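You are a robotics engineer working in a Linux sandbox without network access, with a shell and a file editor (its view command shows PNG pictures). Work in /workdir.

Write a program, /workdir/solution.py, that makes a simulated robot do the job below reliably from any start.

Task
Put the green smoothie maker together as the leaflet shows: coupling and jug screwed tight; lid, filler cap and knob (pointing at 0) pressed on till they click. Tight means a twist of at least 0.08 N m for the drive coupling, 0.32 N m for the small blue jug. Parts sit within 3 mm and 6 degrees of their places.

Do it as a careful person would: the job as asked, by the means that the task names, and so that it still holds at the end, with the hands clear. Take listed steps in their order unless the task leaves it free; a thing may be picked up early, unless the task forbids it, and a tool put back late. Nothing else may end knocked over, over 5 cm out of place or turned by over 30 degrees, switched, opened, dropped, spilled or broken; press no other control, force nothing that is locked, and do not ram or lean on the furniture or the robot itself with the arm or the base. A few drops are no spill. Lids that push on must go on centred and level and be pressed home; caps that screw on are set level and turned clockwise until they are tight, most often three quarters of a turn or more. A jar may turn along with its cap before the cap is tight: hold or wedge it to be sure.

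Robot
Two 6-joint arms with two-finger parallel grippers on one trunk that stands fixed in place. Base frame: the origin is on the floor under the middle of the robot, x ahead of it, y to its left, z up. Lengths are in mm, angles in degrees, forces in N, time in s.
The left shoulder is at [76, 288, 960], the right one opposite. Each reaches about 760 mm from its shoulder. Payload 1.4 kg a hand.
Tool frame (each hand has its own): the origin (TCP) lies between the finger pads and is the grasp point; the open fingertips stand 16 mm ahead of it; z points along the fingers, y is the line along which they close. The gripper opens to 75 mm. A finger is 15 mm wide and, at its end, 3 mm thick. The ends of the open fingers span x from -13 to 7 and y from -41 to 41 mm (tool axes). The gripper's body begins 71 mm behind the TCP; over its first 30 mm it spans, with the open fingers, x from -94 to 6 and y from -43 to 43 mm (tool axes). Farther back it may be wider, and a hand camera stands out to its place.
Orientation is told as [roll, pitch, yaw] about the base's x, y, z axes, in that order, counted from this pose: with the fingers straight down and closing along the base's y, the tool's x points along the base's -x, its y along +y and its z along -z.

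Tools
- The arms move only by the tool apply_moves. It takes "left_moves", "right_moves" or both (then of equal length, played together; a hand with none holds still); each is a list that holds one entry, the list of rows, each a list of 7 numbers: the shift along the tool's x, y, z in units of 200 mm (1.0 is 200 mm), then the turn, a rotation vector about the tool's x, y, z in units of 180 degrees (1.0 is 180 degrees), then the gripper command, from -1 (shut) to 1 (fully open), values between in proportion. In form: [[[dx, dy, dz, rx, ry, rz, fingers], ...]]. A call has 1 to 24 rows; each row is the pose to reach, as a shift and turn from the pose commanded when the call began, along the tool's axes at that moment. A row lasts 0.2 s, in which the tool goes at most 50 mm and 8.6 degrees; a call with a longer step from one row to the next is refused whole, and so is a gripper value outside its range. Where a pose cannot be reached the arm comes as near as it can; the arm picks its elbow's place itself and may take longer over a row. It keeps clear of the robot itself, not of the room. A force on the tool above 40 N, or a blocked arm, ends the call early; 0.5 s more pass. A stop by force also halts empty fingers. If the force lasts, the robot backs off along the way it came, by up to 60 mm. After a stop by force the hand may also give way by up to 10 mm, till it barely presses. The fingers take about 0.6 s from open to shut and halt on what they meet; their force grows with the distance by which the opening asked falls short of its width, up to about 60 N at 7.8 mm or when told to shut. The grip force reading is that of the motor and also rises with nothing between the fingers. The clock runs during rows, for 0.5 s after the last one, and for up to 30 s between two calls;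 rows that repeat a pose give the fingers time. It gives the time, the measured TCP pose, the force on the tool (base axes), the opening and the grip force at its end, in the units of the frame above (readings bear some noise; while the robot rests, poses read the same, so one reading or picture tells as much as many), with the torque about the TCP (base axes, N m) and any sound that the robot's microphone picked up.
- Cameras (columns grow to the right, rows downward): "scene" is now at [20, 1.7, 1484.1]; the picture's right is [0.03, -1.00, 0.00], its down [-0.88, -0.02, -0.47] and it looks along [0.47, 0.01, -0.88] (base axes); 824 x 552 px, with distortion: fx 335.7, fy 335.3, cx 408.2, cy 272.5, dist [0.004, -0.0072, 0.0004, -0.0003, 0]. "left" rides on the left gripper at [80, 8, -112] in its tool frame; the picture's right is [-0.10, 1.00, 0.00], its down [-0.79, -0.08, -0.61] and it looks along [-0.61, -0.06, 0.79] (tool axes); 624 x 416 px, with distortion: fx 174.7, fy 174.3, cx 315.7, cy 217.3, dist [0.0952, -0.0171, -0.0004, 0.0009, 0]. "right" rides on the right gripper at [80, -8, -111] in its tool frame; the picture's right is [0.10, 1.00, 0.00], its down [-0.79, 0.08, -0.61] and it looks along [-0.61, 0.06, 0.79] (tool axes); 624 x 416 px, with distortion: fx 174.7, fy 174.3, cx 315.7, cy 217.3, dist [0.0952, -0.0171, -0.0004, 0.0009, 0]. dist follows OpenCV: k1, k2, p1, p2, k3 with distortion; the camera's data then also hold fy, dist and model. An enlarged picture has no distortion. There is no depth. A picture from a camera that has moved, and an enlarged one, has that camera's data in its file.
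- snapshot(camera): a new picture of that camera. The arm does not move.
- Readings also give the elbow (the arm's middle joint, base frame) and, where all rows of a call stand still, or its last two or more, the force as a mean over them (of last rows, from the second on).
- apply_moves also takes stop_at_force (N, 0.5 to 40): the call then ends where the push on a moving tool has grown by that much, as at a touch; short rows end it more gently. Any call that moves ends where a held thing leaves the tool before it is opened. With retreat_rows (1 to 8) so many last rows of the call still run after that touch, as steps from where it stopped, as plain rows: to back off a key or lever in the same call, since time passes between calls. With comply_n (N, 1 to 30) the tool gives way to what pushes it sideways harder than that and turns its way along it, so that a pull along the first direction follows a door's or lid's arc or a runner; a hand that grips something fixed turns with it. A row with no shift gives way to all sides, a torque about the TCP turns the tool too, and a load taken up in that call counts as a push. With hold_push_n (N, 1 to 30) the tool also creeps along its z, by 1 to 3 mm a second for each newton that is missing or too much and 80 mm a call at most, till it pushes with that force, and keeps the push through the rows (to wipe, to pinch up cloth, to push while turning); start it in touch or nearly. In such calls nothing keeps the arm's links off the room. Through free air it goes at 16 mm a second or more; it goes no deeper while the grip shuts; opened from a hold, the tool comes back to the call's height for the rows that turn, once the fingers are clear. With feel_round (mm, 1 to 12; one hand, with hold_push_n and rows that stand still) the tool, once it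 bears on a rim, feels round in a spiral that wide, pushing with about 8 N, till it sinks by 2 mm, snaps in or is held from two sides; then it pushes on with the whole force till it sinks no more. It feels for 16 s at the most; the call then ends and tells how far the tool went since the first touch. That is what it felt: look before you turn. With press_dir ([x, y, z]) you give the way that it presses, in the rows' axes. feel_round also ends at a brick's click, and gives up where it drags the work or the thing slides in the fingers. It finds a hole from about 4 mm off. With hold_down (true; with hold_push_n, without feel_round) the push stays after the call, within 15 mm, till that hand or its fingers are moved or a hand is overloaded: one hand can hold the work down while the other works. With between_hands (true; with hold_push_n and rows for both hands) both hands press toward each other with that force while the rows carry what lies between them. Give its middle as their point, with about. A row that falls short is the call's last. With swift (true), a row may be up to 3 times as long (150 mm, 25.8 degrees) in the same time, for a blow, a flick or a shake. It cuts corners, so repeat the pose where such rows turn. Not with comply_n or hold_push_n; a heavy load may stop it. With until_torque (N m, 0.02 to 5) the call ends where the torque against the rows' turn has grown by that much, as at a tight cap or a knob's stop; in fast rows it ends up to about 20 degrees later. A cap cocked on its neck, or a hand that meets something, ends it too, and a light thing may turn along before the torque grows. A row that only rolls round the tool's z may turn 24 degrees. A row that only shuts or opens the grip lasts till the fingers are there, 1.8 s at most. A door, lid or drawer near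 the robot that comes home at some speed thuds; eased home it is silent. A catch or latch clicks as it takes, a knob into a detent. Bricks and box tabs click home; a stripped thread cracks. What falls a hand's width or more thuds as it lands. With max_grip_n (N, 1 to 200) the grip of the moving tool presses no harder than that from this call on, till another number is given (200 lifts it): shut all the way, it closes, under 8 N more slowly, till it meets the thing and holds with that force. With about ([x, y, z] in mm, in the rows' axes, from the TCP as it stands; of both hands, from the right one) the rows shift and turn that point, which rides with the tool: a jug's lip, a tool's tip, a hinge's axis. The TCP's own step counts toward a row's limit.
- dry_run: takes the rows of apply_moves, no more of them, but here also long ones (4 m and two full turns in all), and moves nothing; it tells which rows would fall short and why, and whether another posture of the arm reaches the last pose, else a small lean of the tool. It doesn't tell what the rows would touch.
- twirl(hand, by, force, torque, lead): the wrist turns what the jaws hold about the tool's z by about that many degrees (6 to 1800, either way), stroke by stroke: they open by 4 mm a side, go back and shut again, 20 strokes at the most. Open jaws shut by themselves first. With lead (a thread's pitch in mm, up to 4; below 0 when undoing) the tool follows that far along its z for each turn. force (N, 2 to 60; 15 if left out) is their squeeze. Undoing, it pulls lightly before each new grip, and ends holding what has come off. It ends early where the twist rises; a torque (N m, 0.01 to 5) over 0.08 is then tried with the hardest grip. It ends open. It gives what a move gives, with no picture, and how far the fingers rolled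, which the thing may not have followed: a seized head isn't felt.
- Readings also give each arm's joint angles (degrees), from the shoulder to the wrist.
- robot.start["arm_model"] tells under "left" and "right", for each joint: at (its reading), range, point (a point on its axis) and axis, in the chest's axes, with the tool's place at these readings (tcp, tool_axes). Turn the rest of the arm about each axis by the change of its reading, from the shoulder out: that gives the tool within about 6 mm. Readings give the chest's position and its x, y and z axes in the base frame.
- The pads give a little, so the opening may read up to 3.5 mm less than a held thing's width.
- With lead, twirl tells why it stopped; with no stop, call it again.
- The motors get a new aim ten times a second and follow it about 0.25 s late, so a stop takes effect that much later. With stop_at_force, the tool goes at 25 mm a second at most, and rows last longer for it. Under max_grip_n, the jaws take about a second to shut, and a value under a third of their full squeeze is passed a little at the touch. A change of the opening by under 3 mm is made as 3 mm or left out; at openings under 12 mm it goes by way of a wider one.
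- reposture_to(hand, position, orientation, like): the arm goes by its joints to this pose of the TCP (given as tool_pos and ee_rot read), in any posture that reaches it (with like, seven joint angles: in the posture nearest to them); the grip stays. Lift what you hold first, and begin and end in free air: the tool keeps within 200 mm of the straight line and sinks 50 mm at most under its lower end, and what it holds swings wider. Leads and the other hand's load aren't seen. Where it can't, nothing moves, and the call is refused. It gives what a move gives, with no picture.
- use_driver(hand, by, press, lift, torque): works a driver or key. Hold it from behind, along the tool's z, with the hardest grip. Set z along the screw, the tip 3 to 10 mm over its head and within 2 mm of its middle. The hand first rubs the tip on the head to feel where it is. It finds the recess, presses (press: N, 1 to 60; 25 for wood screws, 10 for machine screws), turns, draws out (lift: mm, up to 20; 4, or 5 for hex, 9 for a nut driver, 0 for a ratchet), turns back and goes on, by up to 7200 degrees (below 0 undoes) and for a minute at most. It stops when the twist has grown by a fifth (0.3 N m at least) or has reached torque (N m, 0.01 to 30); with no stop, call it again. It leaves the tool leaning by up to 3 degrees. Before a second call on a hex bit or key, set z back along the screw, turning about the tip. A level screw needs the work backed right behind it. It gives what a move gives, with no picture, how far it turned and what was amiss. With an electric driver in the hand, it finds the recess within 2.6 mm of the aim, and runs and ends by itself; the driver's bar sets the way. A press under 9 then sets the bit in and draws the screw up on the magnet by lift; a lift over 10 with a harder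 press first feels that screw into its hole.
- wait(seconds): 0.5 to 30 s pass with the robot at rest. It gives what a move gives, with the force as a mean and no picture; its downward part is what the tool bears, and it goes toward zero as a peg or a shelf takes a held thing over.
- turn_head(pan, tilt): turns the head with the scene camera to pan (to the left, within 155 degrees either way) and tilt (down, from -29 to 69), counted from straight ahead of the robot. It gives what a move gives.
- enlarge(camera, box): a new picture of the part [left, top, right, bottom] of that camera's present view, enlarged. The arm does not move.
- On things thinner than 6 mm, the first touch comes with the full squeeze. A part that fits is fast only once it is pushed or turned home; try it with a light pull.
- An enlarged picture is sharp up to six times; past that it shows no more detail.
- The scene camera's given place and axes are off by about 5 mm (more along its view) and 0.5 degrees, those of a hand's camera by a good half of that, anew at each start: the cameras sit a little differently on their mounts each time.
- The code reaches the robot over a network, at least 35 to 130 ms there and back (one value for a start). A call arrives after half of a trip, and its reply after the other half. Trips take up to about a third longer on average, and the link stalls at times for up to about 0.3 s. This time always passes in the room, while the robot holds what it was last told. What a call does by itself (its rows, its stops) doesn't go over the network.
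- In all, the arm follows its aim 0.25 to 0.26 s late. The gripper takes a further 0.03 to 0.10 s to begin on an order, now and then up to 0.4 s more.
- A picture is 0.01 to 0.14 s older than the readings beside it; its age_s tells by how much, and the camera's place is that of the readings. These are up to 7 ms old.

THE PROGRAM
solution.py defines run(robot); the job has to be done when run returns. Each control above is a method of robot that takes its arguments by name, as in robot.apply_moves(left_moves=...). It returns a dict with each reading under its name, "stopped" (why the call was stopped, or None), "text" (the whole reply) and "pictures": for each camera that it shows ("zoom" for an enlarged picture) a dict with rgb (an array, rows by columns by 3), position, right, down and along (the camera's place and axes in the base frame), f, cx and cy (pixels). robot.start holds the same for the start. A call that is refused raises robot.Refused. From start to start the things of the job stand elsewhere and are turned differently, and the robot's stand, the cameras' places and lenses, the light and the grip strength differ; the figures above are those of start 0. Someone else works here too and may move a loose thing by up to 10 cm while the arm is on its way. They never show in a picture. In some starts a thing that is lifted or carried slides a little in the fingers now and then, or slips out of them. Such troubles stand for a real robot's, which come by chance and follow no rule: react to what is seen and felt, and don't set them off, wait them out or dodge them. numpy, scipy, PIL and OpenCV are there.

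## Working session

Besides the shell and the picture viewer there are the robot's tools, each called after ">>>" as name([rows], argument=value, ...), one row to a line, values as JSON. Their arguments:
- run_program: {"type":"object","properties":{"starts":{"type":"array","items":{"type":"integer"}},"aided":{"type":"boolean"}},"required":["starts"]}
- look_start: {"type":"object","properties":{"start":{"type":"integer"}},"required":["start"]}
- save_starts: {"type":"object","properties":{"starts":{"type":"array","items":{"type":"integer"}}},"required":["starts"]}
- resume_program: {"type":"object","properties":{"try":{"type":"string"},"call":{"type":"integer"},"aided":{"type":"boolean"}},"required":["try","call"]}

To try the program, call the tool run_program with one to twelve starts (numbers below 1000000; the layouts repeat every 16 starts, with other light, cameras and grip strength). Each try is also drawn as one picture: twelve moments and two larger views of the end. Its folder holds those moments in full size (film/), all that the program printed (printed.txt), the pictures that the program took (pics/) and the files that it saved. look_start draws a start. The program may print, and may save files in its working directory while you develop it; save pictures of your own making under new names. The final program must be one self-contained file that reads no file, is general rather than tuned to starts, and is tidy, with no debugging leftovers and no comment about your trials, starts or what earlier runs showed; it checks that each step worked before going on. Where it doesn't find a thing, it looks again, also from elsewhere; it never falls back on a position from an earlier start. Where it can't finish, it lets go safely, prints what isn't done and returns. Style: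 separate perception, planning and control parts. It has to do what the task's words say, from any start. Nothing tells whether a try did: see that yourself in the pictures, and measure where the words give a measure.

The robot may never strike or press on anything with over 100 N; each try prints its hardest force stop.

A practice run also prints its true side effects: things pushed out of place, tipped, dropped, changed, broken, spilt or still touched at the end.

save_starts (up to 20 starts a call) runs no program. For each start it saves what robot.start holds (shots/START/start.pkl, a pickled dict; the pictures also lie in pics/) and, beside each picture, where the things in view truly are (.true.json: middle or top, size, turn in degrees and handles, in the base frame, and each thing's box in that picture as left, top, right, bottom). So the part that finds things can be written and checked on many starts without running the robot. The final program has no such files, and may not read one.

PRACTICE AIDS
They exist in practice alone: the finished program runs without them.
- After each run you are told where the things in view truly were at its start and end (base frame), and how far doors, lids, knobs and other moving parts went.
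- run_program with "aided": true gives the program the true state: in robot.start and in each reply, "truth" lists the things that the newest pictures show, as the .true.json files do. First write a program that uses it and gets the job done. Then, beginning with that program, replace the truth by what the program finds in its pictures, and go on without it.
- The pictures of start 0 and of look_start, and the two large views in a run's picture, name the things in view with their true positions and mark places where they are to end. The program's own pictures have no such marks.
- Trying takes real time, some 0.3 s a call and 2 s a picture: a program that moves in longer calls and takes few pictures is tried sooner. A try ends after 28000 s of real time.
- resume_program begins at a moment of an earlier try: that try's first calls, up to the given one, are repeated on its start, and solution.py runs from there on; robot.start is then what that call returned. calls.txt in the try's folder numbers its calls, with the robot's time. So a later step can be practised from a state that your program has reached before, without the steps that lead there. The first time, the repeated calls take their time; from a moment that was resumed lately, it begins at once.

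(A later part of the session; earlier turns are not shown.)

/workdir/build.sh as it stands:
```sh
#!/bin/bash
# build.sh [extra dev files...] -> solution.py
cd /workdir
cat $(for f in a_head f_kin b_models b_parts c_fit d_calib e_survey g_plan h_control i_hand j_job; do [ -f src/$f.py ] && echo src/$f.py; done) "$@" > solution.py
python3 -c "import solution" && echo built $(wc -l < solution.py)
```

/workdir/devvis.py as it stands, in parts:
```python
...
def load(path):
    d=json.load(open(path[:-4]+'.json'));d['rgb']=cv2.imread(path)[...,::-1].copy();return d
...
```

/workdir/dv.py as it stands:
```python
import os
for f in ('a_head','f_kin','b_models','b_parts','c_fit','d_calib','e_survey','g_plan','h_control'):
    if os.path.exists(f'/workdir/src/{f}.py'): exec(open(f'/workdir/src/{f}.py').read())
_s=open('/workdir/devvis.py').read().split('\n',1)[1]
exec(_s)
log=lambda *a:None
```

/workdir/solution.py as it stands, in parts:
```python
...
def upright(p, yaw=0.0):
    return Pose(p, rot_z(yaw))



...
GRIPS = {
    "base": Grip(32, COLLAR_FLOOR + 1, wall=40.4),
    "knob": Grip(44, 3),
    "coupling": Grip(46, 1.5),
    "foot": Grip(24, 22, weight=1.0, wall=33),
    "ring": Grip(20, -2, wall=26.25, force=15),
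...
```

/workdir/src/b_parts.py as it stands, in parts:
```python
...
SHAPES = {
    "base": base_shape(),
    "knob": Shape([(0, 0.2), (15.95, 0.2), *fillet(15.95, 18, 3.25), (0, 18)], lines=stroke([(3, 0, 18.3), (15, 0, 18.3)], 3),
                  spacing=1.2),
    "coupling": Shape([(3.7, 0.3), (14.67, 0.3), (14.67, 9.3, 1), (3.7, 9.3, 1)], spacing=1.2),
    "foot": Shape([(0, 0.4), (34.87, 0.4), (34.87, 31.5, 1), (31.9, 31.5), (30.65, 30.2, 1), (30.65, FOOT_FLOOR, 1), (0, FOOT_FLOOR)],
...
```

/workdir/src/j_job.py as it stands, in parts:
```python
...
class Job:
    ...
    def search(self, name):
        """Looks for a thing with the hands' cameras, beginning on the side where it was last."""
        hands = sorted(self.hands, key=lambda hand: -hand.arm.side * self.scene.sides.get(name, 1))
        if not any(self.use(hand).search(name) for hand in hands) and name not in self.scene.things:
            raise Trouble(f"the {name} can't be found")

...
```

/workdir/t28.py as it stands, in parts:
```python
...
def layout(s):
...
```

```bash
cd /workdir && cat lg.sh lv.sh; cat harness.py | head -120; cat dev_run.py; grep -E "^(TROUBLE|DONE|plan|stroke|examine|gauge|held|look knob)" runs/028_start121/log.txt | cut -c1-220 | head -70
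```

```text
#!/bin/bash
# lg.sh run pattern [width] : log from first match on
awk "/$2/{f=1} f" runs/$1/log.txt | sed -e 's/np.float64//g; s/np.int64//g; s/array//g; s/  */ /g; s/\[ /[/g; s/apply l rows/L/; s/apply r rows/R/' | cut -c1-${3:-170}
#!/bin/bash
# lv.sh run 'regex' [width] : numbered matching lines
grep -nE "$2" runs/$1/log.txt | sed -e 's/np.float64//g; s/np.int64//g; s/array//g; s/  */ /g; s/\[ /[/g; s/apply l rows/L/; s/apply r rows/R/; s/yaw /y/g; s/tilt /t/g; s/\. / /g; s/\.\]/]/g' | cut -c1-${3:-160}


# ---- development harness ----
import pickle, time, os, sys, traceback
np.set_printoptions(precision=1, suppress=True, linewidth=200)
KEY = dict(knob='knob', coupling='coupling', ring='ring', foot='foot', base='base', cap='cap', lid='lid', jug='blue')
def true_pose(tr, n):
    t = [t for t in tr if KEY[n] in t['name']]
    if not t: return None
    t = t[0]; p = np.array(t['centre']); p[2] = t['foot_top_z'][0]
    if n == 'base': return upright(p, t['yaw'] - 90) @ Pose([-35.5, 0, 0])
    if n == 'jug': return upright(p, t['yaw'] + 180) @ Pose([-21.5, 0, 0])
    if n == 'knob': return upright(p, t['yaw'] + 180)
    return upright(p, t['yaw'])
LOG = [None]
def log(*a):
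    if LOG[0] is None: LOG[0] = open('log.txt', 'w')
    print(*a, file=LOG[0], flush=True)
def fp(P):
    return 'None' if P is None else '%s yaw %.1f tilt %.1f' % (P.p, P.yaw, P.tilt)
SKIP = ('time', 'left_', 'right_', 'chest', 'head', 'left j', 'right j', 'truth', 'stops so far')
class Logged:
    def __init__(s, robot, n=0):
        s.r = robot; s.start = robot.start; s.Refused = robot.Refused; s.n = n; s.truth = {}; s.note(robot.start); s.t = robot.start['time']
    def note(s, r):
        for t in r.get('truth') or []:
            s.truth[t['name']] = t
    def true(s, n): return true_pose(list(s.truth.values()), n)
    def tinfo(s, n):
        t = [t for t in s.truth.values() if KEY[n] in t['name']]
        return '%s %s tilt %s' % (n, fp(s.true(n))[:-9], t[0]['tilt']) if t else n + ' ?'
    def __getattr__(s, name):
        f = getattr(s.r, name)
        def call(**kw):
            s.n += 1
            r = f(**kw); s.note(r); s.t = r.get('time', s.t)
            if name in ('enlarge', 'snapshot', 'dry_run'): return r
            hands = [h for h in ('left', 'right') if h + '_moves' in kw or kw.get('hand') == h]
            o = {k: (np.round(v, 2).tolist() if isinstance(v, list) else v) for k, v in kw.items() if not k.endswith('_moves')}
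            extra = [l for l in r['text'].split('\n') if l.strip() and not l.startswith(SKIP)]
            log('  #%d t%.1f %s %s' % (s.n, s.t, name[:5], o or ''), *['%s rows %d p%s F%s T%s w%.1f/%.0f' % (h[0], len(kw.get(h + '_moves', [[]])[0]), np.array(r[h + '_tool_pos']), np.array(r[h + '_wrist_force']), r[h + '_torque'], r[h + '_grip_width'], r[h + '_gripper_force']) for h in hands], ' | '.join(extra)[:260])
            return r
        return call
NPIC = [0]
def show(view, items, tag, others=(), flip=True):
    im = ((view.rgb[..., ::-1] / 255.) ** .7 * 255).astype(np.uint8).copy()
    for sh, pose in items:
        p, t = visible_edges(view, sh, pose, others)
        for u in view.project(pose @ p):
            if abs(u).max() < 5000: cv2.circle(im, tuple(np.round(u * 16).astype(int)), 12, (255, 0, 255), -1, cv2.LINE_AA, 4)
    if flip: im = cv2.rotate(im, cv2.ROTATE_180)
    NPIC[0] += 1; cv2.putText(im, '%d %s' % (NPIC[0], tag), (4, 16), 0, .55, (0, 255, 255), 1)
    os.makedirs('dbg', exist_ok=True)
    nm = lambda sh: next((k for k in SHAPES if SHAPES[k] is sh), getattr(sh, 'half', 0) * 2)
    pickle.dump(dict(f=view.f, c=view.centre, png=cv2.imencode('.png', view.rgb)[1], cam=(view.pose.p, view.pose.R), items=[(nm(a), b.p, b.R) for a, b in items], others=[(nm(a), b.p, b.R) for a, b in others]), open('dbg/%03d_%s.pkl' % (NPIC[0], tag.split()[0]), 'wb'))
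    cv2.imwrite('dbg/%03d_%s.jpg' % (NPIC[0], tag.split()[0]), im)

def report(H, seat, tag):
    name = H.part; P = H.part_pose; p = Pose(P.p - seat.p, P.R @ seat.R.T); sp = SEATS[name]; rb = H.arm.robot
    t, h = rb.true(name), rb.true(sp.host)
    log(tag, name, 'est', fp(p), '| true', None if t is None or h is None else t.p - (h @ sp.pose).p, rb.tinfo(name)[-18:])

def run(robot):
    Job(Logged(robot)).run()
plan (np.float64(-0.24453283456315467), (np.int64(-75), np.int64(-30), 0), np.float64(-62.0060322916687))
look knob [453.2 323.1 746.3] yaw 54.1 tilt 0.1 q 0.92 103 moved [ 1.6 -3.2  2.3] true knob [455. 320. 744.] yaw 55.0 tilt 0
look knob [453.4 323.1 746.3] yaw 54.3 tilt 0.2 q 0.97 103 moved [ 0.2 -0.1 -0. ] true knob [455. 320. 744.] yaw 55.0 tilt 0
look knob [453.8 322.9 746.4] yaw 54.4 tilt 0.4 q 0.93 103 moved [ 0.4 -0.2  0.2] true knob [455. 320. 744.] yaw 55.0 tilt 0
held knob [455.3 322.5 770.7] yaw 54.4 tilt 0.4 q 0.92 103 moved [-0.  -0.   0.3] true knob [456. 320. 768.] yaw 55.0 tilt 0
held knob [523.2 -32.  851. ] yaw -144.9 tilt 0.8 q 0.94 102 moved [ 0.   0.  -0.2] true knob [518. -26. 848.] yaw -144.0 tilt 1
held knob [527.5 -38.  803.9] yaw -144.9 tilt 0.5 q 0.95 102 moved [-0.   0.1  0.1] true knob [525. -33. 801.] yaw -144.0 tilt 1
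gauge knob est [ 0.  -0.4 19.8] yaw -0.0 tilt 0.2 | true [-0.1 -0.1 18.5]  yaw -144.0 tilt 1
held knob [527.5 -38.7 785. ] yaw -145.1 tilt 0.4 q 0.91 102 moved [0.  0.1 0. ] true knob [527. -35. 783.] yaw -144.0 tilt 1
gauge knob est [ 1.5 -1.2  9.4] yaw -0.1 tilt 0.4 | true [ 1.9 -1.1  8.5]  yaw -144.0 tilt 1
held knob [525.9 -37.5 780.8] yaw -144.5 tilt 1.0 q 0.95 102 moved [ 0.   0.1 -0. ] true knob [525. -33. 779.] yaw -144.0 tilt 1
gauge knob est [-0.3  0.6  5.2] yaw 0.5 tilt 1.4 | true [-0.1  0.9  4.5]  yaw -144.0 tilt 1
held knob [525.3 -37.8 777.6] yaw -144.6 tilt 1.1 q 0.94 102 moved [ 0.  0. -0.] true knob [525. -34. 775.] yaw -144.0 tilt 1
gauge knob est [-0.1 -0.1  2. ] yaw -61.7 tilt 0.9 | true [-0.1 -0.1  0.5]  yaw -144.0 tilt 1
look knob [526.5 -34.9 776.2] yaw -145.2 tilt 0.2 q 0.98 128 moved [ 0.3 -0.5  1.3] true knob [525. -34. 776.] yaw -144.0 tilt 0
examine knob [0.5 0.2 1.3] yaw -62.2 tilt 0.1 knob [525. -34. 776.] yaw -144.0 tilt 0 base [431.8 -45.9 740. ] yaw 8.0 tilt 0
stroke plan knob (np.float64(11.160991325945476), (np.int64(85), np.int64(-35), 0))
look knob [525.2 -37.4 778. ] yaw -144.3 tilt 0.2 q 0.99 103 moved [-1.3 -2.6  1.8] true knob [525. -34. 776.] yaw -144.0 tilt 0
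look knob [525.6 -36.6 778. ] yaw -142.8 tilt 0.2 q 0.92 103 moved [ 0.4  0.8 -0. ] true knob [525. -33. 776.] yaw -142.0 tilt 0
held knob [525.6 -36.6 778. ] yaw -142.8 tilt 0.1 q 0.92 103 moved [-0.  0.  0.] true knob [525. -33. 776.] yaw -142.0 tilt 0
gauge knob est [0.2 0.1 2.3] yaw -60.0 tilt 0.7 | true [ 0.1 -0.1  1.5]  yaw -142.0 tilt 0
look knob [525.9 -33.8 776.3] yaw -143.9 tilt 0.2 q 0.99 129 moved [-0.4  0.9 -0.1] true knob [525. -33. 776.] yaw -142.0 tilt 0
examine knob [-0.4 -0.1  1.2] yaw -61.0 tilt 0.3 knob [525. -33. 776.] yaw -142.0 tilt 0 base [431.8 -45.9 740. ] yaw 8.0 tilt 0
stroke plan knob (np.float64(11.46648139633895), (np.int64(85), np.int64(-35), 0))
look knob [524.6 -36.5 777.4] yaw -142.8 tilt 0.3 q 0.99 103 moved [-1.3 -2.7  1. ] true knob [525. -33. 776.] yaw -142.0 tilt 0
look knob [524.9 -36.1 777.9] yaw -143.1 tilt 0.3 q 0.97 103 moved [0.3 0.4 0.5] true knob [525. -33. 776.] yaw -142.0 tilt 0
held knob [524.9 -36.1 777.9] yaw -143.1 tilt 0.2 q 0.95 103 moved [-0. -0. -0.] true knob [525. -33. 776.] yaw -142.0 tilt 0
gauge knob est [-0.1  0.5  2.2] yaw -60.4 tilt 0.7 | true [ 0.1 -0.1  1.5]  yaw -142.0 tilt 0
look knob [525.6 -32.8 776.2] yaw -143.5 tilt 0.3 q 0.98 131 moved [ 0.2 -0.1 -0. ] true knob [524. -32. 776.] yaw -142.0 tilt 0
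examine knob [-0.3  0.1  1.2] yaw -60.9 tilt 0.2 knob [524. -32. 776.] yaw -142.0 tilt 0 base [430.8 -45.9 740. ] yaw 8.0 tilt 0
stroke plan knob (np.float64(11.803373077749434), (np.int64(85), np.int64(-35), 0))
look knob [524.5 -36.  777.9] yaw -142.7 tilt 0.3 q 1.00 103 moved [-1.2 -3.2  1.7] true knob [524. -32. 776.] yaw -142.0 tilt 0
look knob [524.2 -35.8 778.2] yaw -144.2 tilt 0.3 q 0.94 103 moved [-0.3  0.2  0.3] true knob [525. -33. 776.] yaw -143.0 tilt 0
held knob [524.2 -35.8 778.3] yaw -144.2 tilt 0.2 q 0.94 103 moved [-0.   0.   0.1] true knob [525. -33. 776.] yaw -143.0 tilt 0
gauge knob est [0.1 0.1 2.2] yaw -61.7 tilt 0.7 | true [ 0.1 -0.1  1.5]  yaw -143.0 tilt 0
look knob [525.1 -33.2 776.6] yaw -145.2 tilt 0.3 q 1.00 129 moved [-0.2 -0.4  0. ] true knob [524. -32. 776.] yaw -143.0 tilt 0
examine knob [ 0.1 -0.1  1.2] yaw -62.7 tilt 0.4 knob [524. -32. 776.] yaw -143.0 tilt 0 base [430.8 -44.9 740. ] yaw 8.0 tilt 0
stroke plan knob (np.float64(11.578697254907214), (np.int64(85), np.int64(-35), 0))
look knob [523.7 -35.8 777.9] yaw -144.0 tilt 0.2 q 1.00 103 moved [-1.4 -2.6  1.3] true knob [524. -32. 776.] yaw -143.0 tilt 0
look knob [524.  -34.4 778.5] yaw -144.3 tilt 0.1 q 0.95 103 moved [0.3 1.4 0.6] true knob [524. -32. 776.] yaw -143.0 tilt 1
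held knob [524.  -34.4 778.5] yaw -144.4 tilt 0.1 q 0.93 103 moved [0. 0. 0.] true knob [524. -32. 776.] yaw -143.0 tilt 1
gauge knob est [-0.   0.1  2.5] yaw -62.4 tilt 0.5 | true [ 0.1 -0.1  1.5]  yaw -143.0 tilt 1
look knob [524.9 -31.9 776.1] yaw -144.9 tilt 0.2 q 0.99 130 moved [ 0.2  0.2 -0.5] true knob [524. -31. 776.] yaw -143.0 tilt 0
examine knob [-0.   0.1  0.7] yaw -62.8 tilt 0.2 knob [524. -31. 776.] yaw -143.0 tilt 0 base [430.8 -44.9 740. ] yaw 8.0 tilt 0
stroke plan knob (np.float64(21.07701497478474), (np.int64(-20), np.int64(25), 0))
look knob [521.  -30.6 772. ] yaw -161.1 tilt 0.3 q 0.87 64 moved [-3.9  1.3 -4.1] true knob [524. -31. 776.] yaw -143.0 tilt 0
stroke plan knob (np.float64(31.72085052307942), (np.int64(-20), np.int64(25), 0))
look knob [519.3 -54.8 773.4] yaw -161.1 tilt 0.2 q 0.64 38 moved [ -1.7 -24.2   1.4] true knob [524. -31. 776.] yaw -143.0 tilt 0
stroke plan knob (np.float64(10.195124676999582), (np.int64(80), np.int64(-45), 0))
look knob [525.  -35.7 777.9] yaw -144.1 tilt 0.3 q 1.00 103 moved [ 5.6 19.1  4.6] true knob [524. -31. 776.] yaw -143.0 tilt 0
look knob [524.5 -35.5 778.3] yaw -144.6 tilt 0.1 q 0.99 127 moved [-0.5  0.2  0.3] true knob [524. -31. 776.] yaw -143.0 tilt 0
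look knob [523.9 -35.3 778.4] yaw -145.2 tilt 0.2 q 0.93 129 moved [-0.6  0.1  0.1] true knob [524. -32. 775.] yaw -144.0 tilt 0
held knob [523.8 -35.3 778.3] yaw -145.1 tilt 0.3 q 0.97 128 moved [-0. -0. -0.] true knob [524. -32. 775.] yaw -144.0 tilt 0
gauge knob est [ 0.2 -0.3  1.6] yaw -63.1 tilt 0.4 | true [ 0.1 -0.1  0.5]  yaw -144.0 tilt 0
look knob [524.3 -31.9 776.2] yaw -146.1 tilt 0.3 q 0.98 129 moved [-0.1 -0.2  0.7] true knob [523. -31. 776.] yaw -144.0 tilt 0
examine knob [ 0.2 -0.1  1.3] yaw -64.1 tilt 0.5 knob [523. -31. 776.] yaw -144.0 tilt 0 base [429.9 -45.6 740. ] yaw 9.0 tilt 0
stroke plan knob (np.float64(21.429004815749565), (np.int64(-20), np.int64(25), 0))
look knob [528.1 -35.4 775.8] yaw -145.4 tilt 0.7 q 0.79 94 moved [ 3.8 -3.5 -0.4] true knob [523. -31. 776.] yaw -144.0 tilt 0
look knob [529.  -35.7 775.5] yaw -144.1 tilt 1.1 q 0.80 81 moved [ 0.9 -0.3 -0.3] true knob [523. -31. 776.] yaw -144.0 tilt 0
TROUBLE knob the knob is out of reach
look knob [523.9 -32.1 775.9] yaw -146.5 tilt 0.7 q 0.99 130 moved [ 0.1 -0.1 -0.2] true knob [523. -31. 776.] yaw -144.0 tilt 0
examine knob [0.3 0.  1.2] yaw -64.4 tilt 0.7 knob [523. -31. 776.] yaw -144.0 tilt 0 base [429.9 -45.6 740. ] yaw 9.0 tilt 0
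stroke plan knob (np.float64(24.44240695102118), (np.int64(-20), np.int64(25), 0))
look knob [527.7 -35.1 776. ] yaw -145.9 tilt 1.0 q 0.81 94 moved [ 3.8 -3.   0.1] true knob [523. -31. 776.] yaw -144.0 tilt 0
look knob [533.4 -52.5 782.9] yaw -97.9 tilt 0.9 q 0.64 31 moved [  5.7 -17.5   6.9] true knob [523. -31. 776.] yaw -142.0 tilt 1
look knob [527.5 -34.5 775.8] yaw -145.9 tilt 1.1 q 0.53 36 moved [-0.2  0.6 -0.2] true knob [523. -31. 777.] yaw -142.0 tilt 1
TROUBLE knob the knob is not where it was
look knob [524.2 -31.9 776.3] yaw -145.0 tilt 0.6 q 0.99 128 moved [-0.5  0.6  0.3] true knob [523. -31. 776.] yaw -142.0 tilt 0
examine knob [-0.4 -0.4  1.5] yaw -63.2 tilt 0.7 knob [523. -31. 776.] yaw -142.0 tilt 0 base [430.9 -45.6 740. ] yaw 9.0 tilt 0
stroke plan knob (np.float64(13.808244380722579), (np.int64(80), np.int64(-45), 0))
```

```bash
cd /workdir && cat > t44.py <<'E'
import pickle,re,collections
d=pickle.load(open('runs/029_start112/exp.pkl','rb'))
for side in (1,-1):
  for place in ((175,155),(195,140),(215,120)):
    print('side',side,place)
    tab={}
    for s,p,lean,yaw,t in d:
        if s==side and p==place:
            if 'every row' in t: c='  ok'
            else:
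                m=re.search(r'short by ([\d.]+) mm',t)
                rows=re.search(r'short: row ([\d, ]+)',t).group(1).strip()
                k='B' if "robot's body" in t else 'A' if 'other arm' in t else 'J'
                c='%s%3d'%(k,float(m.group(1)))
            tab[lean,yaw]=c
    yaws=sorted({y for _,y in tab}); leans=sorted({l for l,_ in tab})
    print('     '+' '.join('%4d'%y for y in yaws))
    for l in leans: print('%4d '%l+' '.join(tab.get((l,y),'   .') for y in yaws))
E
python3 t44.py
```

```text
side 1 (175, 155)
      -75  -60  -45  -30  -15    0   15   30   45   60   75
 -55 J  7 J  7 J 23 J 14 J  6 J 10   ok B 21 B 33 B 40 B 49
 -45 B 48 B 40 J  7 B 23   ok   ok   ok B 24 B 32 B 40 B 49
 -35 B 49 B 40 B 33 B 23   ok   ok   ok B 23 B 33 B 40 B 49
 -25 B 49 B 40 B 32 B 23   ok   ok   ok B 23 B 32 B 40 B 50
 -15 B 52 B 44 B 33 B 21 B  4   ok B  4 B 21 B 33 B 44 B 52
  -5    . B 49 B 40 B 25 B  7   ok B  5 B 25 B 40 B 49    .
   5    .    . B 46 B 36 B 20 B 28 B 20 B 36 B 46    .    .
side 1 (195, 140)
     -135 -120  -90  -75  -60  -45  -30  -15    0   15   30   45   60   75   90
 -55    .    . J  8 J 16 J  8 J 16 J 16 J  9 J 11   ok   ok B  7 B 13 B 24 B 45
 -45    .    . B 44 B 27 J 26 J 17 J 11 J 11   ok   ok   ok   ok B 13 B 27 B 45
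 -35    .    . B 44 B 28 B 13   ok   ok   ok   ok   ok   ok   ok B 13 B 28 B 45
 -25    .    . B 44 B 28 B 17   ok   ok   ok   ok   ok   ok   ok B 17 B 29 B 45
 -15    .    . B 44 B 31 B 23 B  7   ok   ok   ok   ok   ok B  5 B 23 B 30    .
  -5    .    . B 37 B 33 B 28 B 17   ok   ok   ok   ok   ok B 16 B 28 B 33    .
   5    .    .    . B 36 B 33 B 25 B 13   ok   ok   ok B 11 B 25 B 33    .    .
  15    .    .    .    . B 36 B 32 B 24 B  9 B 17 B  9 B 23 B 32 B 37    .    .
  45 J  9    .    .    .    .    .    .    .    .    .    .    .    .    .    .
  55    . B 17    .    .    .    .    .    .    .    .    .    .    .    .    .
side 1 (215, 120)
     -135 -120 -105  -90  -75  -60  -45  -30  -15    0   15   30   45   60   75   90
 -55    .    .    . J  9    .    .    .    .    . J 10 J 11   ok   ok   ok   ok B 19
 -45    .    .    . B 17 J 19 J 25 J 34 J 37 J 19 J 11   ok   ok   ok   ok   ok B 19
 -35    .    .    . B 17 B 31   ok   ok   ok   ok   ok   ok   ok   ok   ok B 26 B 19
 -25    .    .    . B 17 B  7   ok   ok   ok   ok   ok   ok   ok   ok   ok B  5 B 17
 -15    .    .    . B 17 B 11   ok   ok   ok   ok   ok   ok   ok   ok   ok B  9    .
  -5    .    . B 35 B 17 B 13 B 30   ok   ok   ok   ok   ok   ok   ok B 26 B 13    .
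   5    .    . B 25 B 16 B 16 B 12 B 27   ok   ok   ok   ok   ok   ok B  9    .    .
  15    .    .    . B 16 B 19 B 19 B 12 B 17 B 17 B 17 B 17 B 21 B 11 B 17    .    .
  25    .    . B 13 B 17 B 24 B 24 B 21 B 13 B 12 B 12 B 12 B 13 B 20    .    .    .
  35 B 32 B  8 B  8 B 17 B 28    .    .    .    .    .    .    .    .    .    .    .
  45 J  4 B 28 B  5 B 17    .    .    .    .    .    .    .    .    .    .    .    .
  55    . B  9 B 32 B 17    .    .    .    .    .    .    .    .    .    .    .    .
side -1 (175, 155)
      -45  -30  -15    0   15   30   45  135  150  165
 -55 B 33 B 24    .    .    .    .    .    .    .    .
 -45 B 33 B 24 J 12    .    .    .    .    .    .    .
 -35 B 32 B 23 J 29    .    .    .    .    .    .    .
 -25 B 32 B 23 B  8 J 47    .    .    .    .    .    .
 -15 B 32 B 21 B  7 J 10    .    .    .    .    .    .
  -5 B 39 B 25 B  8 A  8 A 20 J 11    .    .    .    .
   5    . B 35 A  4 A 16 A 28 A 39 A 52    .    .    .
  45    .    .    .    .    .    .    .    .    . J 32
  55    .    .    .    .    .    .    . B 37 B 26 J  6
side -1 (195, 140)
      -45  -30  -15    0   15   30   45   60   75   90  120  135  150  165
 -55 B  7   ok    .    .    .    .    .    .    .    .    .    .    .    .
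 -45 B  5   ok J 23    .    .    .    .    .    .    .    .    .    .    .
 -35   ok   ok J 49    .    .    .    .    .    .    .    .    .    .    .
 -25   ok   ok J 19 J 61    .    .    .    .    .    .    .    .    .    .
 -15 B  7   ok   ok J 13 J 37    .    .    .    .    .    .    .    .    .
  -5 B 16   ok   ok   ok J 11 J 10 J 10 J 10 J 10 J 10    .    .    .    .
   5 B 24 B 12   ok   ok   ok A 13 A 22 A 31 A 36    .    .    .    .    .
  15    . B 23 B  9 B 14 B  9 B 23 B 31 B 36    .    .    .    .    .    .
  35    .    .    .    .    .    .    .    .    .    .    .    .    . B 32
  45    .    .    .    .    .    .    .    .    .    .    . B 14 B  4 J 39
  55    .    .    .    .    .    .    .    .    .    . B 17 B  8   ok J 15
side -1 (215, 120)
     -180  -45  -30  -15    0   15   30   45   60   75   90  105  120  135  150  165
 -55    .   ok   ok    .    .    .    .    .    .    .    .    .    .    .    .    .
 -45    .   ok   ok J 44    .    .    .    .    .    .    .    .    .    .    .    .
 -35    .   ok   ok J 71    .    .    .    .    .    .    .    .    .    .    .    .
 -25    .   ok   ok J 18 J 11    .    .    .    .    .    .    .    .    .    .    .
 -15    .   ok   ok   ok J 24 J 35    .    .    .    .    .    .    .    .    .    .
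  -5    .   ok   ok   ok   ok   ok J  9 J 18 J 18 J 19 J 10 J 10    .    .    .    .
   5    . B 12   ok   ok   ok   ok   ok B 26 B 12 A  4 A  6 A  5    .    .    .    .
  15    . B 11 B 31 B 14 B 14 B 14 B 20 B 12 B 17 B 19 B 16    .    .    .    .    .
  25 J 37    . B 12 B  7 B  7 B  7 B 13 B 21 B 24 B 23 B 17 B 12    .    .    . B 27
  35    .    .    .    .    .    .    .    .    . B 28 B 17 B  8 B  8 B 32 B 19 J  9
  45    .    .    .    .    .    .    .    .    .    . B 17 B  5 B 28 B 12   ok J 59
  55    .    .    .    .    .    .    .    .    .    . B 17 B 30 B  9   ok   ok    .
```

```bash
cd /workdir && ls runs/028_start112 runs/028_start112/film start0/pics; ./lv.sh 028_start112 '^(TROUBLE|DONE|plan|stroke)' 200 | head -30
```

```text
runs/028_start112:
calls.txt
dbg
film
film.png
log.txt
pics
printed.txt
solution.py

runs/028_start112/film:
00_0s.png
01_19s.png
02_52s.png
03_83s.png
04_103s.png
05_134s.png
06_171s.png
07_207s.png
08_253s.png
09_301s.png
10_368s.png
11_435s.png

start0/pics:
000_left.json
000_left.png
000_right.json
000_right.png
000_scene.json
000_scene.png
55:plan ((0.1602379074722009), ((-40), (-35), 0), (-160.17300572947266))
63:TROUBLE knob it found no way there; nothing moved
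81:plan ((0.20101318957709835), ((-35), (-35), 0), (-159.6585674547496))
106:TROUBLE knob the base is not where it was
116:TROUBLE free it found no way there; nothing moved
136:plan ((0.10238920836577492), ((-40), (-35), 0), (-155.4382591081037))
152:TROUBLE knob the fingers do not get down to the knob
154:TROUBLE free it found no way there; nothing moved
172:plan ((0.1661048423285978), ((-35), (-35), 0), (-160.3663515985589))
199:TROUBLE knob the base is not where it was
244:plan ((0.16114653965891623), ((-35), (-35), 0), (-160.76569473254796))
271:TROUBLE knob the base is not where it was
282:TROUBLE free it found no way there; nothing moved
302:plan ((0.11071553483966268), ((-40), (-35), 0), (-155.5133216655678))
331:TROUBLE knob the base is not where it was
361:plan ((0.15294971698150528), ((-35), (-35), 0), (-160.9735707919511))
383:TROUBLE knob the base is not where it was
391:TROUBLE free it found no way there; nothing moved
410:plan ((0.2057815015821851), ((-35), (-35), 0), (-161.26330435570299))
431:TROUBLE knob the fingers do not get down to the knob
```

View /workdir/runs/028_start112/film.png

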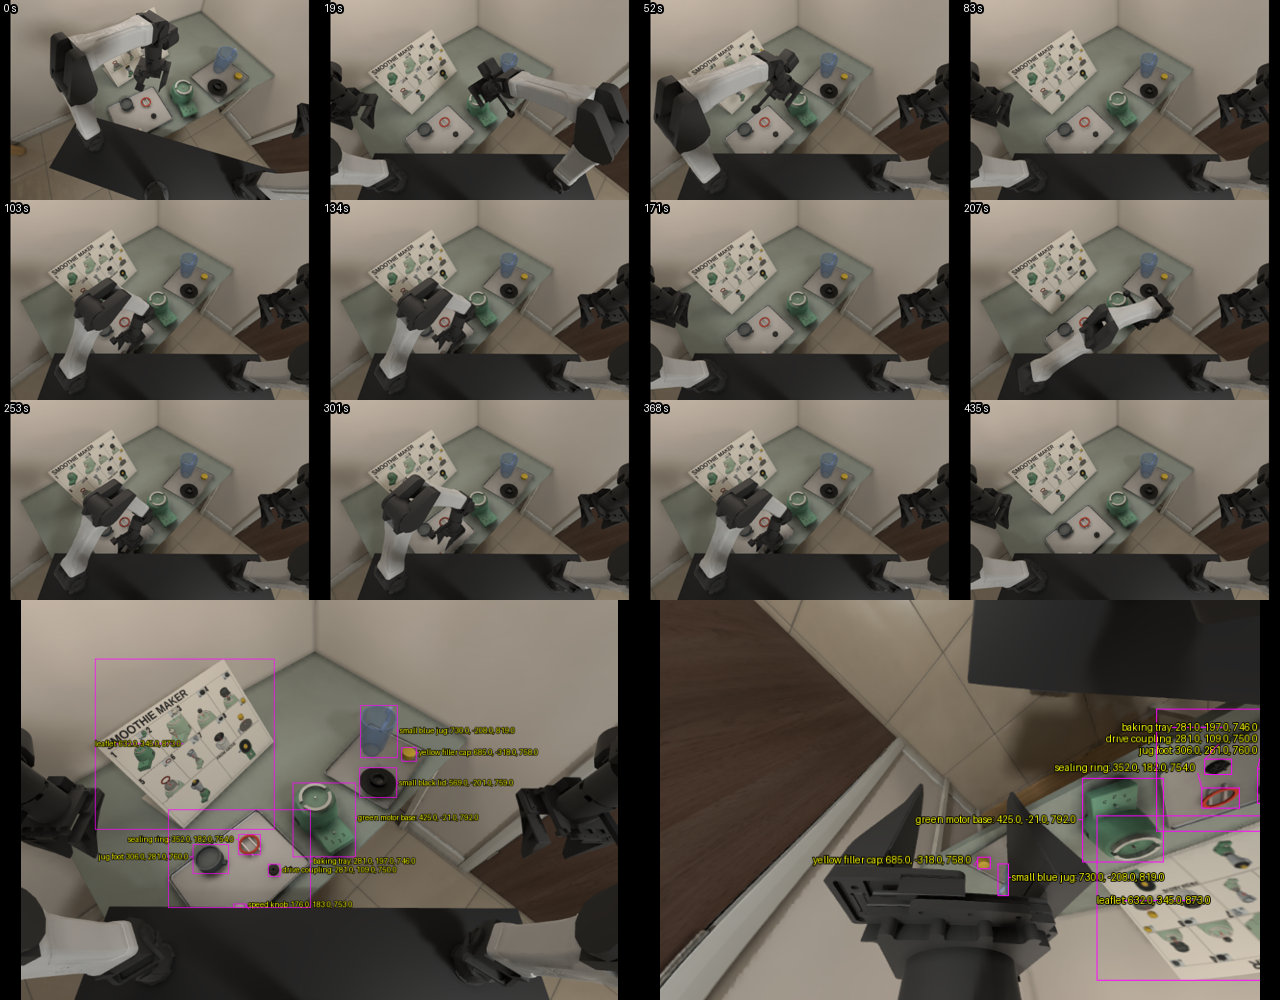

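```bash
cd /workdir && ./build.sh harness.py dev_run.py && cat > t45.py <<'E'
import pickle,re
from solution import *
d=pickle.load(open('runs/029_start112/exp.pkl','rb'))
S=[]
for s,p,lean,yaw,t in d:
    pose=GRIPS['knob'].pose(upright((*p,744)),yaw,lean)
    if 'every row' in t: S.append((s,p,lean,yaw,pose,0,None))
    elif "robot's body" in t:
        rows=[int(x) for x in re.search(r'short: row ([\d, ]+)',t).group(1).replace(',',' ').split()]
        S.append((s,p,lean,yaw,pose,float(re.search(r'short by ([\d.]+) mm',t).group(1)),rows))
import collections
print(collections.Counter(str(x[6]) for x in S))
for x in S:
    if x[0]==1 and x[1]==(195,140) and x[3]>=0: print(x[2],x[3],x[5],x[6],end=' | ')
pickle.dump([(x[0],x[4].p,x[4].R,x[5],x[6]) for x in S],open('/tmp/S.pkl','wb'))
E
python3 t45.py
```

```text
built 2143
Counter({'[8, 9]': 196, 'None': 133, '[9]': 32, '[8]': 8})
-55 15 0 None | -55 30 0 None | -55 45 7.0 [8] | -55 60 13.0 [8] | -55 75 24.0 [8, 9] | -55 90 45.0 [8, 9] | -45 0 0 None | -45 15 0 None | -45 30 0 None | -45 45 0 None | -45 60 13.0 [8, 9] | -45 75 27.0 [8, 9] | -45 90 45.0 [8, 9] | -35 0 0 None | -35 15 0 None | -35 30 0 None | -35 45 0 None | -35 60 13.0 [8, 9] | -35 75 28.0 [8, 9] | -35 90 45.0 [8, 9] | -25 0 0 None | -25 15 0 None | -25 30 0 None | -25 45 0 None | -25 60 17.0 [8, 9] | -25 75 29.0 [8, 9] | -25 90 45.0 [8, 9] | -15 0 0 None | -15 15 0 None | -15 30 0 None | -15 45 5.0 [8, 9] | -15 60 23.0 [8, 9] | -15 75 30.0 [8, 9] | -5 0 0 None | -5 15 0 None | -5 30 0 None | -5 45 16.0 [8, 9] | -5 60 28.0 [8, 9] | -5 75 33.0 [8, 9] | 5 0 0 None | 5 15 0 None | 5 30 11.0 [8, 9] | 5 45 25.0 [8, 9] | 5 60 33.0 [8, 9] | 15 0 17.0 [9] | 15 15 9.0 [8, 9] | 15 30 23.0 [8, 9] | 15 45 32.0 [8, 9] | 15 60 37.0 [8, 9] | 
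```

```bash
cd /workdir && cat > t46.py <<'E'
import pickle, numpy as np
from scipy.optimize import differential_evolution
S=pickle.load(open('/tmp/S.pkl','rb'))
P=[];R=[];Y=[]
for s,p,r,short,rows in S:
    for row,dz in ((8,30),(9,0)):
        P.append(p+[0,0,dz]);R.append(r);Y.append(bool(rows and row in rows))
P=np.array(P);R=np.array(R);Y=np.array(Y)
# when row 8 is short, row 9 tells nothing on its own
keep=np.array([not(k%2==1 and Y[k-1] and Y[k]) for k in range(len(Y))])
P,R,Y=P[keep],R[keep],Y[keep]
g=np.array([(a,b,c) for a in np.linspace(0,1,5) for b in np.linspace(0,1,7) for c in np.linspace(0,1,5) if a in(0,1) or b in (0,1) or c in (0,1)])
def dist(v):
    x0,x1,W,z0,z1,zl,zh,m=v
    pts=np.array([x0,-W,z0])+g*np.array([x1-x0,2*W,z1-z0])
    w=np.einsum('nij,kj->nki',R,pts)+P[:,None]
    o=np.stack([w[...,0]-157,np.maximum(zl-w[...,2],w[...,2]-zh)],-1)
    d=np.linalg.norm(np.maximum(o,0),axis=-1)+np.minimum(o.max(-1),0)
    return d.min(1)-m
def loss(v):
    d=dist(v)*np.where(Y,1,-1)
    return np.sum(np.minimum(np.maximum(d+1,0),15))
r=differential_evolution(loss,[(-110,-50),(-20,30),(30,90),(-220,-100),(-100,-30),(750,890),(890,960),(0,40)],seed=1,maxiter=60,popsize=10)
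print(r.x.round(1),r.fun,np.sum((dist(r.x)<0)!=Y),len(Y))
E
time python3 t46.py
```

```text
[-5.050e+01  5.000e-01  5.020e+01 -2.171e+02 -3.000e+01  7.969e+02
  8.946e+02  1.470e+01] 188.0225062503146 45 542
real	1m5.565s
user	0m55.680s
sys	0m9.969s
```

```bash
cd /workdir && cat > t46.py <<'E'
import pickle, numpy as np
from scipy.optimize import differential_evolution
S=pickle.load(open('/tmp/S.pkl','rb'))
P=[];R=[];Y=[]
for s,p,r,short,rows in S:
    for row,dz in ((8,30),(9,0)):
        P.append(p+[0,0,dz]);R.append(r);Y.append(bool(rows and row in rows))
P=np.array(P);R=np.array(R);Y=np.array(Y)
keep=np.array([not(k%2==1 and Y[k-1] and Y[k]) for k in range(len(Y))])
P,R,Y=P[keep],R[keep],Y[keep]
def dist(v):
    s=v[:8].reshape(2,4); zl,zh=v[8:]
    s=np.vstack([s,s*[1,-1,1,1]])
    w=np.einsum('nij,kj->nki',R,s[:,:3])+P[:,None]
    o=np.stack([w[...,0]-157,np.maximum(zl-w[...,2],w[...,2]-zh)],-1)
    d=np.linalg.norm(np.maximum(o,0),axis=-1)+np.minimum(o.max(-1),0)-s[:,3]
    return d.min(1)
def loss(v):
    d=dist(v)*np.where(Y,1,-1)
    return np.sum(np.minimum(np.maximum(d+1,0),10))
for seed in (1,2,3):
  r=differential_evolution(loss,[(-110,90),(0,90),(-220,20),(0,90)]*2+[(700,890),(890,960)],seed=seed,maxiter=250,popsize=10,polish=False)
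  print(r.x.round(0),round(r.fun),np.sum((dist(r.x)<0)!=Y),len(Y))
E
time python3 t46.py
```

```text
[ -14.   36.  -17.   30.  -64.   19. -158.   82.  790.  910.] 96 24 542
[ -14.   36.  -15.   30.  -66.   23. -174.   80.  788.  925.] 96 22 542
[ -33.   40. -131.   48.  -16.   33.   -9.   31.  781.  896.] 104 26 542
real	0m16.925s
user	0m17.012s
sys	0m0.048s
```

```bash
cd /workdir && cat t28.py t38.py t42.py; cat > t47.py <<'E'
from t28 import *
for s in range(16):
    sc,tr=layout(s)
    print(s,' '.join('%s(%d,%d,%d)'%(n[:4],*sc.things[n].p[:2],sc.things[n].yaw) for n in SHAPES if n in sc.things))
E
python3 t47.py
```

```text
from dv import *
import json,glob,time
log=lambda *a:None
def layout(s):
    tr={}
    for f in glob.glob(f'shots/{s}/pics/*.true.json'):
        for t in json.load(open(f))['things']: tr[t['name']]=t
    tr=list(tr.values()); S=Scene()
    for n in SHAPES:
        P=true_pose(tr,n)
        if P is not None: S.things[n]=P
    return S,tr
if __name__=='__main__':
  np.set_printoptions(precision=2,suppress=True,linewidth=200)
  S,tr=layout(15); print({k:v.p for k,v in S.things.items()})
  for n in ('knob','coupling','foot','ring'): S.things[n]=S.seat(n); S.mounted.append(n)
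  P=Planner(Calibration(-1,Pose()))
  a=P.table('jug',S.things['jug'],S.around()); b=P.table('jug',S.seat('jug'),S.around('jug'),rise=25)
  for k in a:
    if k[0]>=40: print(k,'%.2f %.2f'%(a[k].max(),b[k].max()), YAWS[a[k]>0][[0,-1]] if (a[k]>0).any() else '', YAWS[b[k]>0][[0,-1]] if (b[k]>0).any() else '')
  for lean in (50,60,70,80):
    for side in (-1,1):
      for yaw in (-10,10,30):
        p=GRIPS['jug'].pose(S.things['jug'],yaw,lean,side); print(lean,side,yaw,P.linkage.inverse(p).round(0), '%.0f'%clearance(placed(hand_spheres(24,-1,9),[p]),S.around())[0])
from t37 import *
np.set_printoptions(precision=1,suppress=True,linewidth=200)
for s in map(int,sys.argv[1:]):
    S,v=scene_of(s); w=handier_way(S)
    if w is not None: S.update('base',S.things['base'].shifted(w))
    out=[]
    for n in ('knob','coupling','foot','ring','jug','lid','cap'):
        if n not in S.things: out.append(n+' ?'); continue
        side=1 if S.things[n].p[1]>S.things['base'].p[1]*0 else -1
        P=Planner(Calibration(side,Pose())); t=time.time()
        per=SEATS[n].period
        cost=(lambda turns: 0.6 * (np.abs(turns) > 2.6) + 0.5 * (np.abs(turns) > 100)) if n=='knob' else (lambda turns: 10.0 * (per and np.abs(wrap(turns, per)) > 2.6))
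        try:
            r=P.transfer(n,S,cost)
            if r is None:
                g,goal=P.stopover(n,S); out.append('%s STOP %s from %s to %s'%(n,np.array(g),S.things[n].p[:2],goal.p[:2])); S.things[n]=goal; r=P.transfer(n,S,cost)
            out.append('%s %s %.0f (%.1fs)'%(n,np.array(r[0]),r[1],time.time()-t))
        except Trouble as e: out.append('%s FAIL %s'%(n,e))
        S.things[n]=S.seat(n); S.mounted.append(n)
    print(s,S.things['base'].p[:2],' | '.join(out),flush=True)
from t40 import *
import time
for s in (115,127):
    S,v=scene_run('runs/024_start%d'%s,last=True)
    for n in ('knob','coupling','foot','ring'):
        S.things[n]=S.seat(n); S.mounted.append(n)
    P=Planner(Calibration(-1,Pose())); sp=free_spots('jug',S); print(len(sp)); d=np.hypot(*(sp-P.linkage.root)[:,:2].T); o=np.argsort(d)[:6]; print(sp[o,:2].tolist(),d[o])
    t=time.time()
    try: g,pl=P.stopover('jug',S); print(g,pl.p,pl.yaw)
    except Trouble as e: print(e)
    print(time.time()-t)
    print({k:round(v.max(),2) for k,v in P.seatings('jug',S).items() if v.max()>0})
    print({k:round(v.max(),2) for k,v in P.table('jug',S.things['jug'],S.around()).items() if v.max()>0})
    print({k:round(v.max(),2) for k,v in P.table('jug',upright(sp[o[0]]),S.around('jug')).items() if v.max()>0})
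0 base(454,-1,-146) knob(183,162,65) coup(285,115,-45) foot(306,281,83) ring(352,182,-45) jug(712,-195,-36) lid(569,-201,-36) cap(685,-318,-36)
1 base(644,-4,-176) knob(454,260,148) coup(480,173,-87) foot(592,282,75) ring(575,179,-87) jug(611,-314,-84) lid(510,-213,-84) cap(503,-378,-84)
2 base(434,-20,49) knob(210,117,56) coup(287,92,-42) foot(295,265,131) ring(351,162,-42) jug(687,-183,-44) lid(544,-168,-44) cap(643,-300,-44)
3 base(384,-51,42) knob(220,129,87) coup(290,108,-43) foot(279,299,128) ring(355,177,-43) jug(713,-157,-40) lid(569,-155,-40) cap(679,-278,-40)
4 base(534,-119,174) knob(444,247,73) coup(451,67,-88) foot(518,157,171) ring(546,71,-88) jug(599,-444,-85) lid(499,-340,-85) cap(489,-505,-85)
5 base(516,-97,-178) knob(512,155,-71) coup(483,80,-90) foot(617,226,59) ring(578,80,-90) jug(563,-439,-87) lid(470,-330,-88) cap(450,-494,-88)
6 base(546,-6,-164) knob(423,336,-179) coup(433,180,-90) foot(569,348,132) ring(528,180,-90) jug(498,-333,-90) lid(408,-221,-90) cap(383,-384,-90)
7 base(563,-22,173) knob(438,225,-42) coup(479,171,-88) foot(542,311,28) ring(574,174,-88) jug(569,-304,-89) lid(477,-194,-89) cap(455,-357,-89)
8 base(577,47,-173) knob(489,318,-107) coup(483,230,-90) foot(578,350,-70) ring(578,230,-90) jug(614,-292,-98) lid(542,-168,-98) cap(494,-326,-98)
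9 base(546,-72,5) knob(455,320,55) coup(457,130,-96) foot(598,254,-40) ring(552,120,-96) jug(611,-368,-76) lid(497,-280,-76) cap(512,-444,-76)
10 base(540,0,-175) knob(421,314,49) coup(433,180,-90) foot(559,310,-172) ring(528,180,-90) jug(566,-314,-87) lid(472,-205,-87) cap(454,-369,-87)
11 base(527,-116,-172) knob(431,264,-87) coup(465,79,-88) foot(568,185,5) ring(560,82,-88) jug(554,-419,-96) lid(478,-297,-97) cap(434,-456,-97)
12 base(559,13,178) knob(421,276,-8) coup(431,204,-83) foot(542,353,-119) ring(525,216,-83) jug(558,-262,-82) lid(453,-163,-82) cap(451,-328,-82)
13 base(619,49,-176) knob(432,347,-46) coup(467,234,-93) foot(568,349,-73) ring(562,229,-93) jug(610,-255,-94) lid(528,-137,-94) cap(493,-298,-94)
14 base(549,24,-176) knob(637,252,-13) coup(418,222,-86) foot(422,321,85) ring(513,228,-86) jug(547,-277,-75) lid(431,-191,-75) cap(449,-355,-75)
15 base(448,-12,-149) knob(231,175,84) coup(285,115,-45) foot(290,300,148) ring(352,182,-45) jug(755,-181,-64) lid(625,-121,-64)
```

```bash
cd /workdir && grep -l "left the tool" runs/*/log.txt | while read f; do echo $f $(grep -E "^TROUBLE.*left the tool" $f | cut -c1-80 | head -3); done; echo; grep -n -B14 -A6 "left the tool" runs/028_start124/log.txt | cut -c1-230 | head -40
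```

```text
runs/011_start7/log.txt
runs/013_start12/log.txt
runs/013_start7/log.txt
runs/015_start7/log.txt
runs/016_start7/log.txt
runs/018_start14/log.txt
runs/018_start3/log.txt
runs/024_start119/log.txt TROUBLE ring stopped in row 6 (left hand): the held thing left the tool
runs/028_start119/log.txt TROUBLE coupling stopped in row 3 (left hand): the held thing left the tool
runs/028_start123/log.txt TROUBLE coupling stopped in row 2 (left hand): the held thing left the tool
runs/028_start124/log.txt TROUBLE ring stopped in row 1 (left hand): the held thing left the tool TROUBLE jug stopped in row 4 (right hand): the held thing left the tool

568-DONE foot
569-plan (np.float64(1.5261722713051757), (np.int64(-10), np.int64(15), 1), np.float64(73.76273343110327))
570-  #408 t494.9 apply  l rows 13 p[529.3 242.7 810.9] F[-0.1  0.3  0.1] T[0.04, 0.0, -0.01] w20.1/0 
571-look ring [525.3 213.5 750.1] yaw 0.0 tilt 0.5 q 0.86 322 moved [-4.7 -1.2 -0.9] true ring [525. 216. 752.] yaw -83.0 tilt 0
572-  #410 t496.0 apply  l rows 1 p[528.3 238.7 782.3] F[-0.2  0.4  1.2] T[-0.01, 0.02, -0.02] w20.1/0 
573-look ring [525.1 212.9 750.1] yaw 0.0 tilt 0.5 q 0.87 271 moved [-0.2 -0.6 -0.1] true ring [525. 216. 752.] yaw -83.0 tilt 0
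574-  #412 t497.1 apply  l rows 2 p[529.2 238.3 775.5] F[-0.3 -0.3  0.9] T[0.0, 0.01, 0.01] w20.1/0 
575-  #413 t497.9 apply  l rows 1 p[529.1 238.7 773.6] F[-2.2  0.   1.9] T[0.02, -0.05, 0.0] w20.1/0 
576-  #414 t498.7 apply  l rows 1 p[529.1 238.4 773.6] F[-1.4  0.5  0.8] T[-0.02, 0.02, -0.05] w20.1/0 
577-  #415 t499.5 apply  l rows 1 p[529.2 238.4 773.3] F[-2.4  0.7  2.6] T[0.03, -0.01, -0.01] w20.1/0 
578-  #416 t500.3 apply  l rows 1 p[531.2 237.8 773.7] F[0.  0.2 2.9] T[0.01, 0.05, 0.06] w20.1/0 
579-  #417 t501.1 apply  l rows 1 p[531.2 239.5 773.2] F[-2.7  0.8  3.4] T[0.01, 0.01, -0.01] w20.1/0 
580-  #418 t501.9 apply  l rows 1 p[531.3 239.3 774.7] F[0.2 0.6 0. ] T[0.0, 0.0, 0.04] w20.1/0 
581-reach ring [ 1.5 -0.1  3.1]
582:  #419 t504.2 apply {'max_grip_n': 15} l rows 1 p[531.6 239.3 774.9] F[0.5 0.  0.6] T[-0.02, -0.02, 0.01] w0.0/46 stopped in row 1 (left hand): the held thing left the tool; the commanded pose is now the measured one
583:TROUBLE ring stopped in row 1 (left hand): the held thing left the tool
584-  #420 t505.2 apply  l rows 1 p[531.6 239.6 774.8] F[ 0.9 -0.6 -0.1] T[0.02, 0.0, 0.0] w23.9/0 
585-  #421 t509.2 apply  l rows 17 p[ 224.8  441.5 1000.1] F[ 1.   0.6 -0.5] T[-0.01, 0.03, -0.01] w23.9/0 
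586-  #422 t510.3 turn_ {'pan': 0, 'tilt': 57} 
587-find base [410.   3.] [468.   -3.5 739.1] yaw 173.4 tilt 0.1 q 0.94 true base [461.2  -2.3 740. ] yaw 173.0 tilt 0
588-find jug [ 620. -303.] [ 569.  -264.5  744. ] yaw -80.7 tilt 0.4 q 0.85 true jug [ 558.  -262.7  744. ] yaw -82.0 tilt 0
589-find lid [ 458. -171.] [ 460.9 -164.7  745. ] yaw 1.6 tilt 0.1 q 0.92 true lid [ 453. -163.  744.] yaw -82.0 tilt 0
--
648-  #470 t559.2 apply  l rows 20 p[225.9 442.5 999.8] F[0.5 0.5 0.6] T[0.04, 0.04, 0.03] w74.5/0 
649-plan (np.float64(1.5610695022405892), (np.int64(-10), np.int64(25), -1), np.float64(42.5073362042896))
650-  #471 t564.0 apply  r rows 13 p[ 549.6 -314.7  948.4] F[-1.5 -0.1 -0.4] T[-0.01, -0.02, 0.04] w39.9/0 
651-look jug [ 561.3 -264.2  742.4] yaw -82.1 tilt 0.7 q 0.77 577 moved [-7.6  0.2 -1.6] true jug [ 558.  -262.7  744. ] yaw -82.0 tilt 0
652-  #473 t566.9 apply  r rows 1 p[ 549.  -315.3  920.4] F[ 1.6 -0.8  0.6] T[0.0, 0.06, 0.0] w39.9/0 
653-look jug [ 560.7 -265.2  742.3] yaw -82.0 tilt 0.8 q 0.79 555 moved [-0.6 -1.  -0.1] true jug [ 558.  -262.7  744. ] yaw -82.0 tilt 0
654-  #475 t568.7 apply  r rows 4 p[ 549.7 -314.3  898.7] F[-0.8 -0.3  0.3] T[-0.04, 0.02, -0.04] w39.9/0 
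655-  #476 t569.5 apply  r rows 1 p[ 549.  -316.4  893.5] F[-2.5 -0.4  0. ] T[0.0, -0.06, -0.02] w39.9/0 
656-  #477 t570.3 apply  r rows 1 p[ 550.5 -315.9  896.1] F[-0.7  0.2 -0.5] T[-0.02, -0.03, 0.04] w39.9/0 
657-reach jug [1.6 0.3 2.4]
658-  #478 t571.3 apply {'max_grip_n': 200} r rows 1 p[ 550.5 -316.2  896.1] F[ 0.2 -0.2 -0.3] T[-0.03, -0.02, 0.0] w3.8/61 
659-look jug [ 562.8 -263.7  743. ] yaw -85.1 tilt 0.3 q 0.76 516 moved [2.  1.5 0.7] true jug [ 561.1 -263.6  743. ] yaw -85.0 tilt 1
660-  #480 t573.0 apply  r rows 3 p[ 553.1 -315.9  923.1] F[-0.2  0.3 -3. ] T[-0.08, -0.01, -0.02] w3.8/61 
661-held jug [ 565.4 -262.8  770.2] yaw -85.1 tilt 0.3 q 0.76 515 moved [-0.1  0.  -0. ] true jug [ 562.1 -262.6  769. ] yaw -85.0 tilt 1
662:  #482 t575.2 apply  r rows 19 p[ 565.3 -316.4  976.2] F[ 0.1  0.6 -0.4] T[-0.02, 0.02, -0.03] w0.0/46 stopped in row 4 (right hand): the held thing left the tool; the commanded pose is now the measured one
663:TROUBLE jug stopped in row 4 (right hand): the held thing left the tool
664-  #483 t576.2 apply  r rows 1 p[ 565.3 -316.4  976.1] F[-0.3 -0.5 -0.2] T[0.02, -0.03, -0.02] w23.9/0 
```

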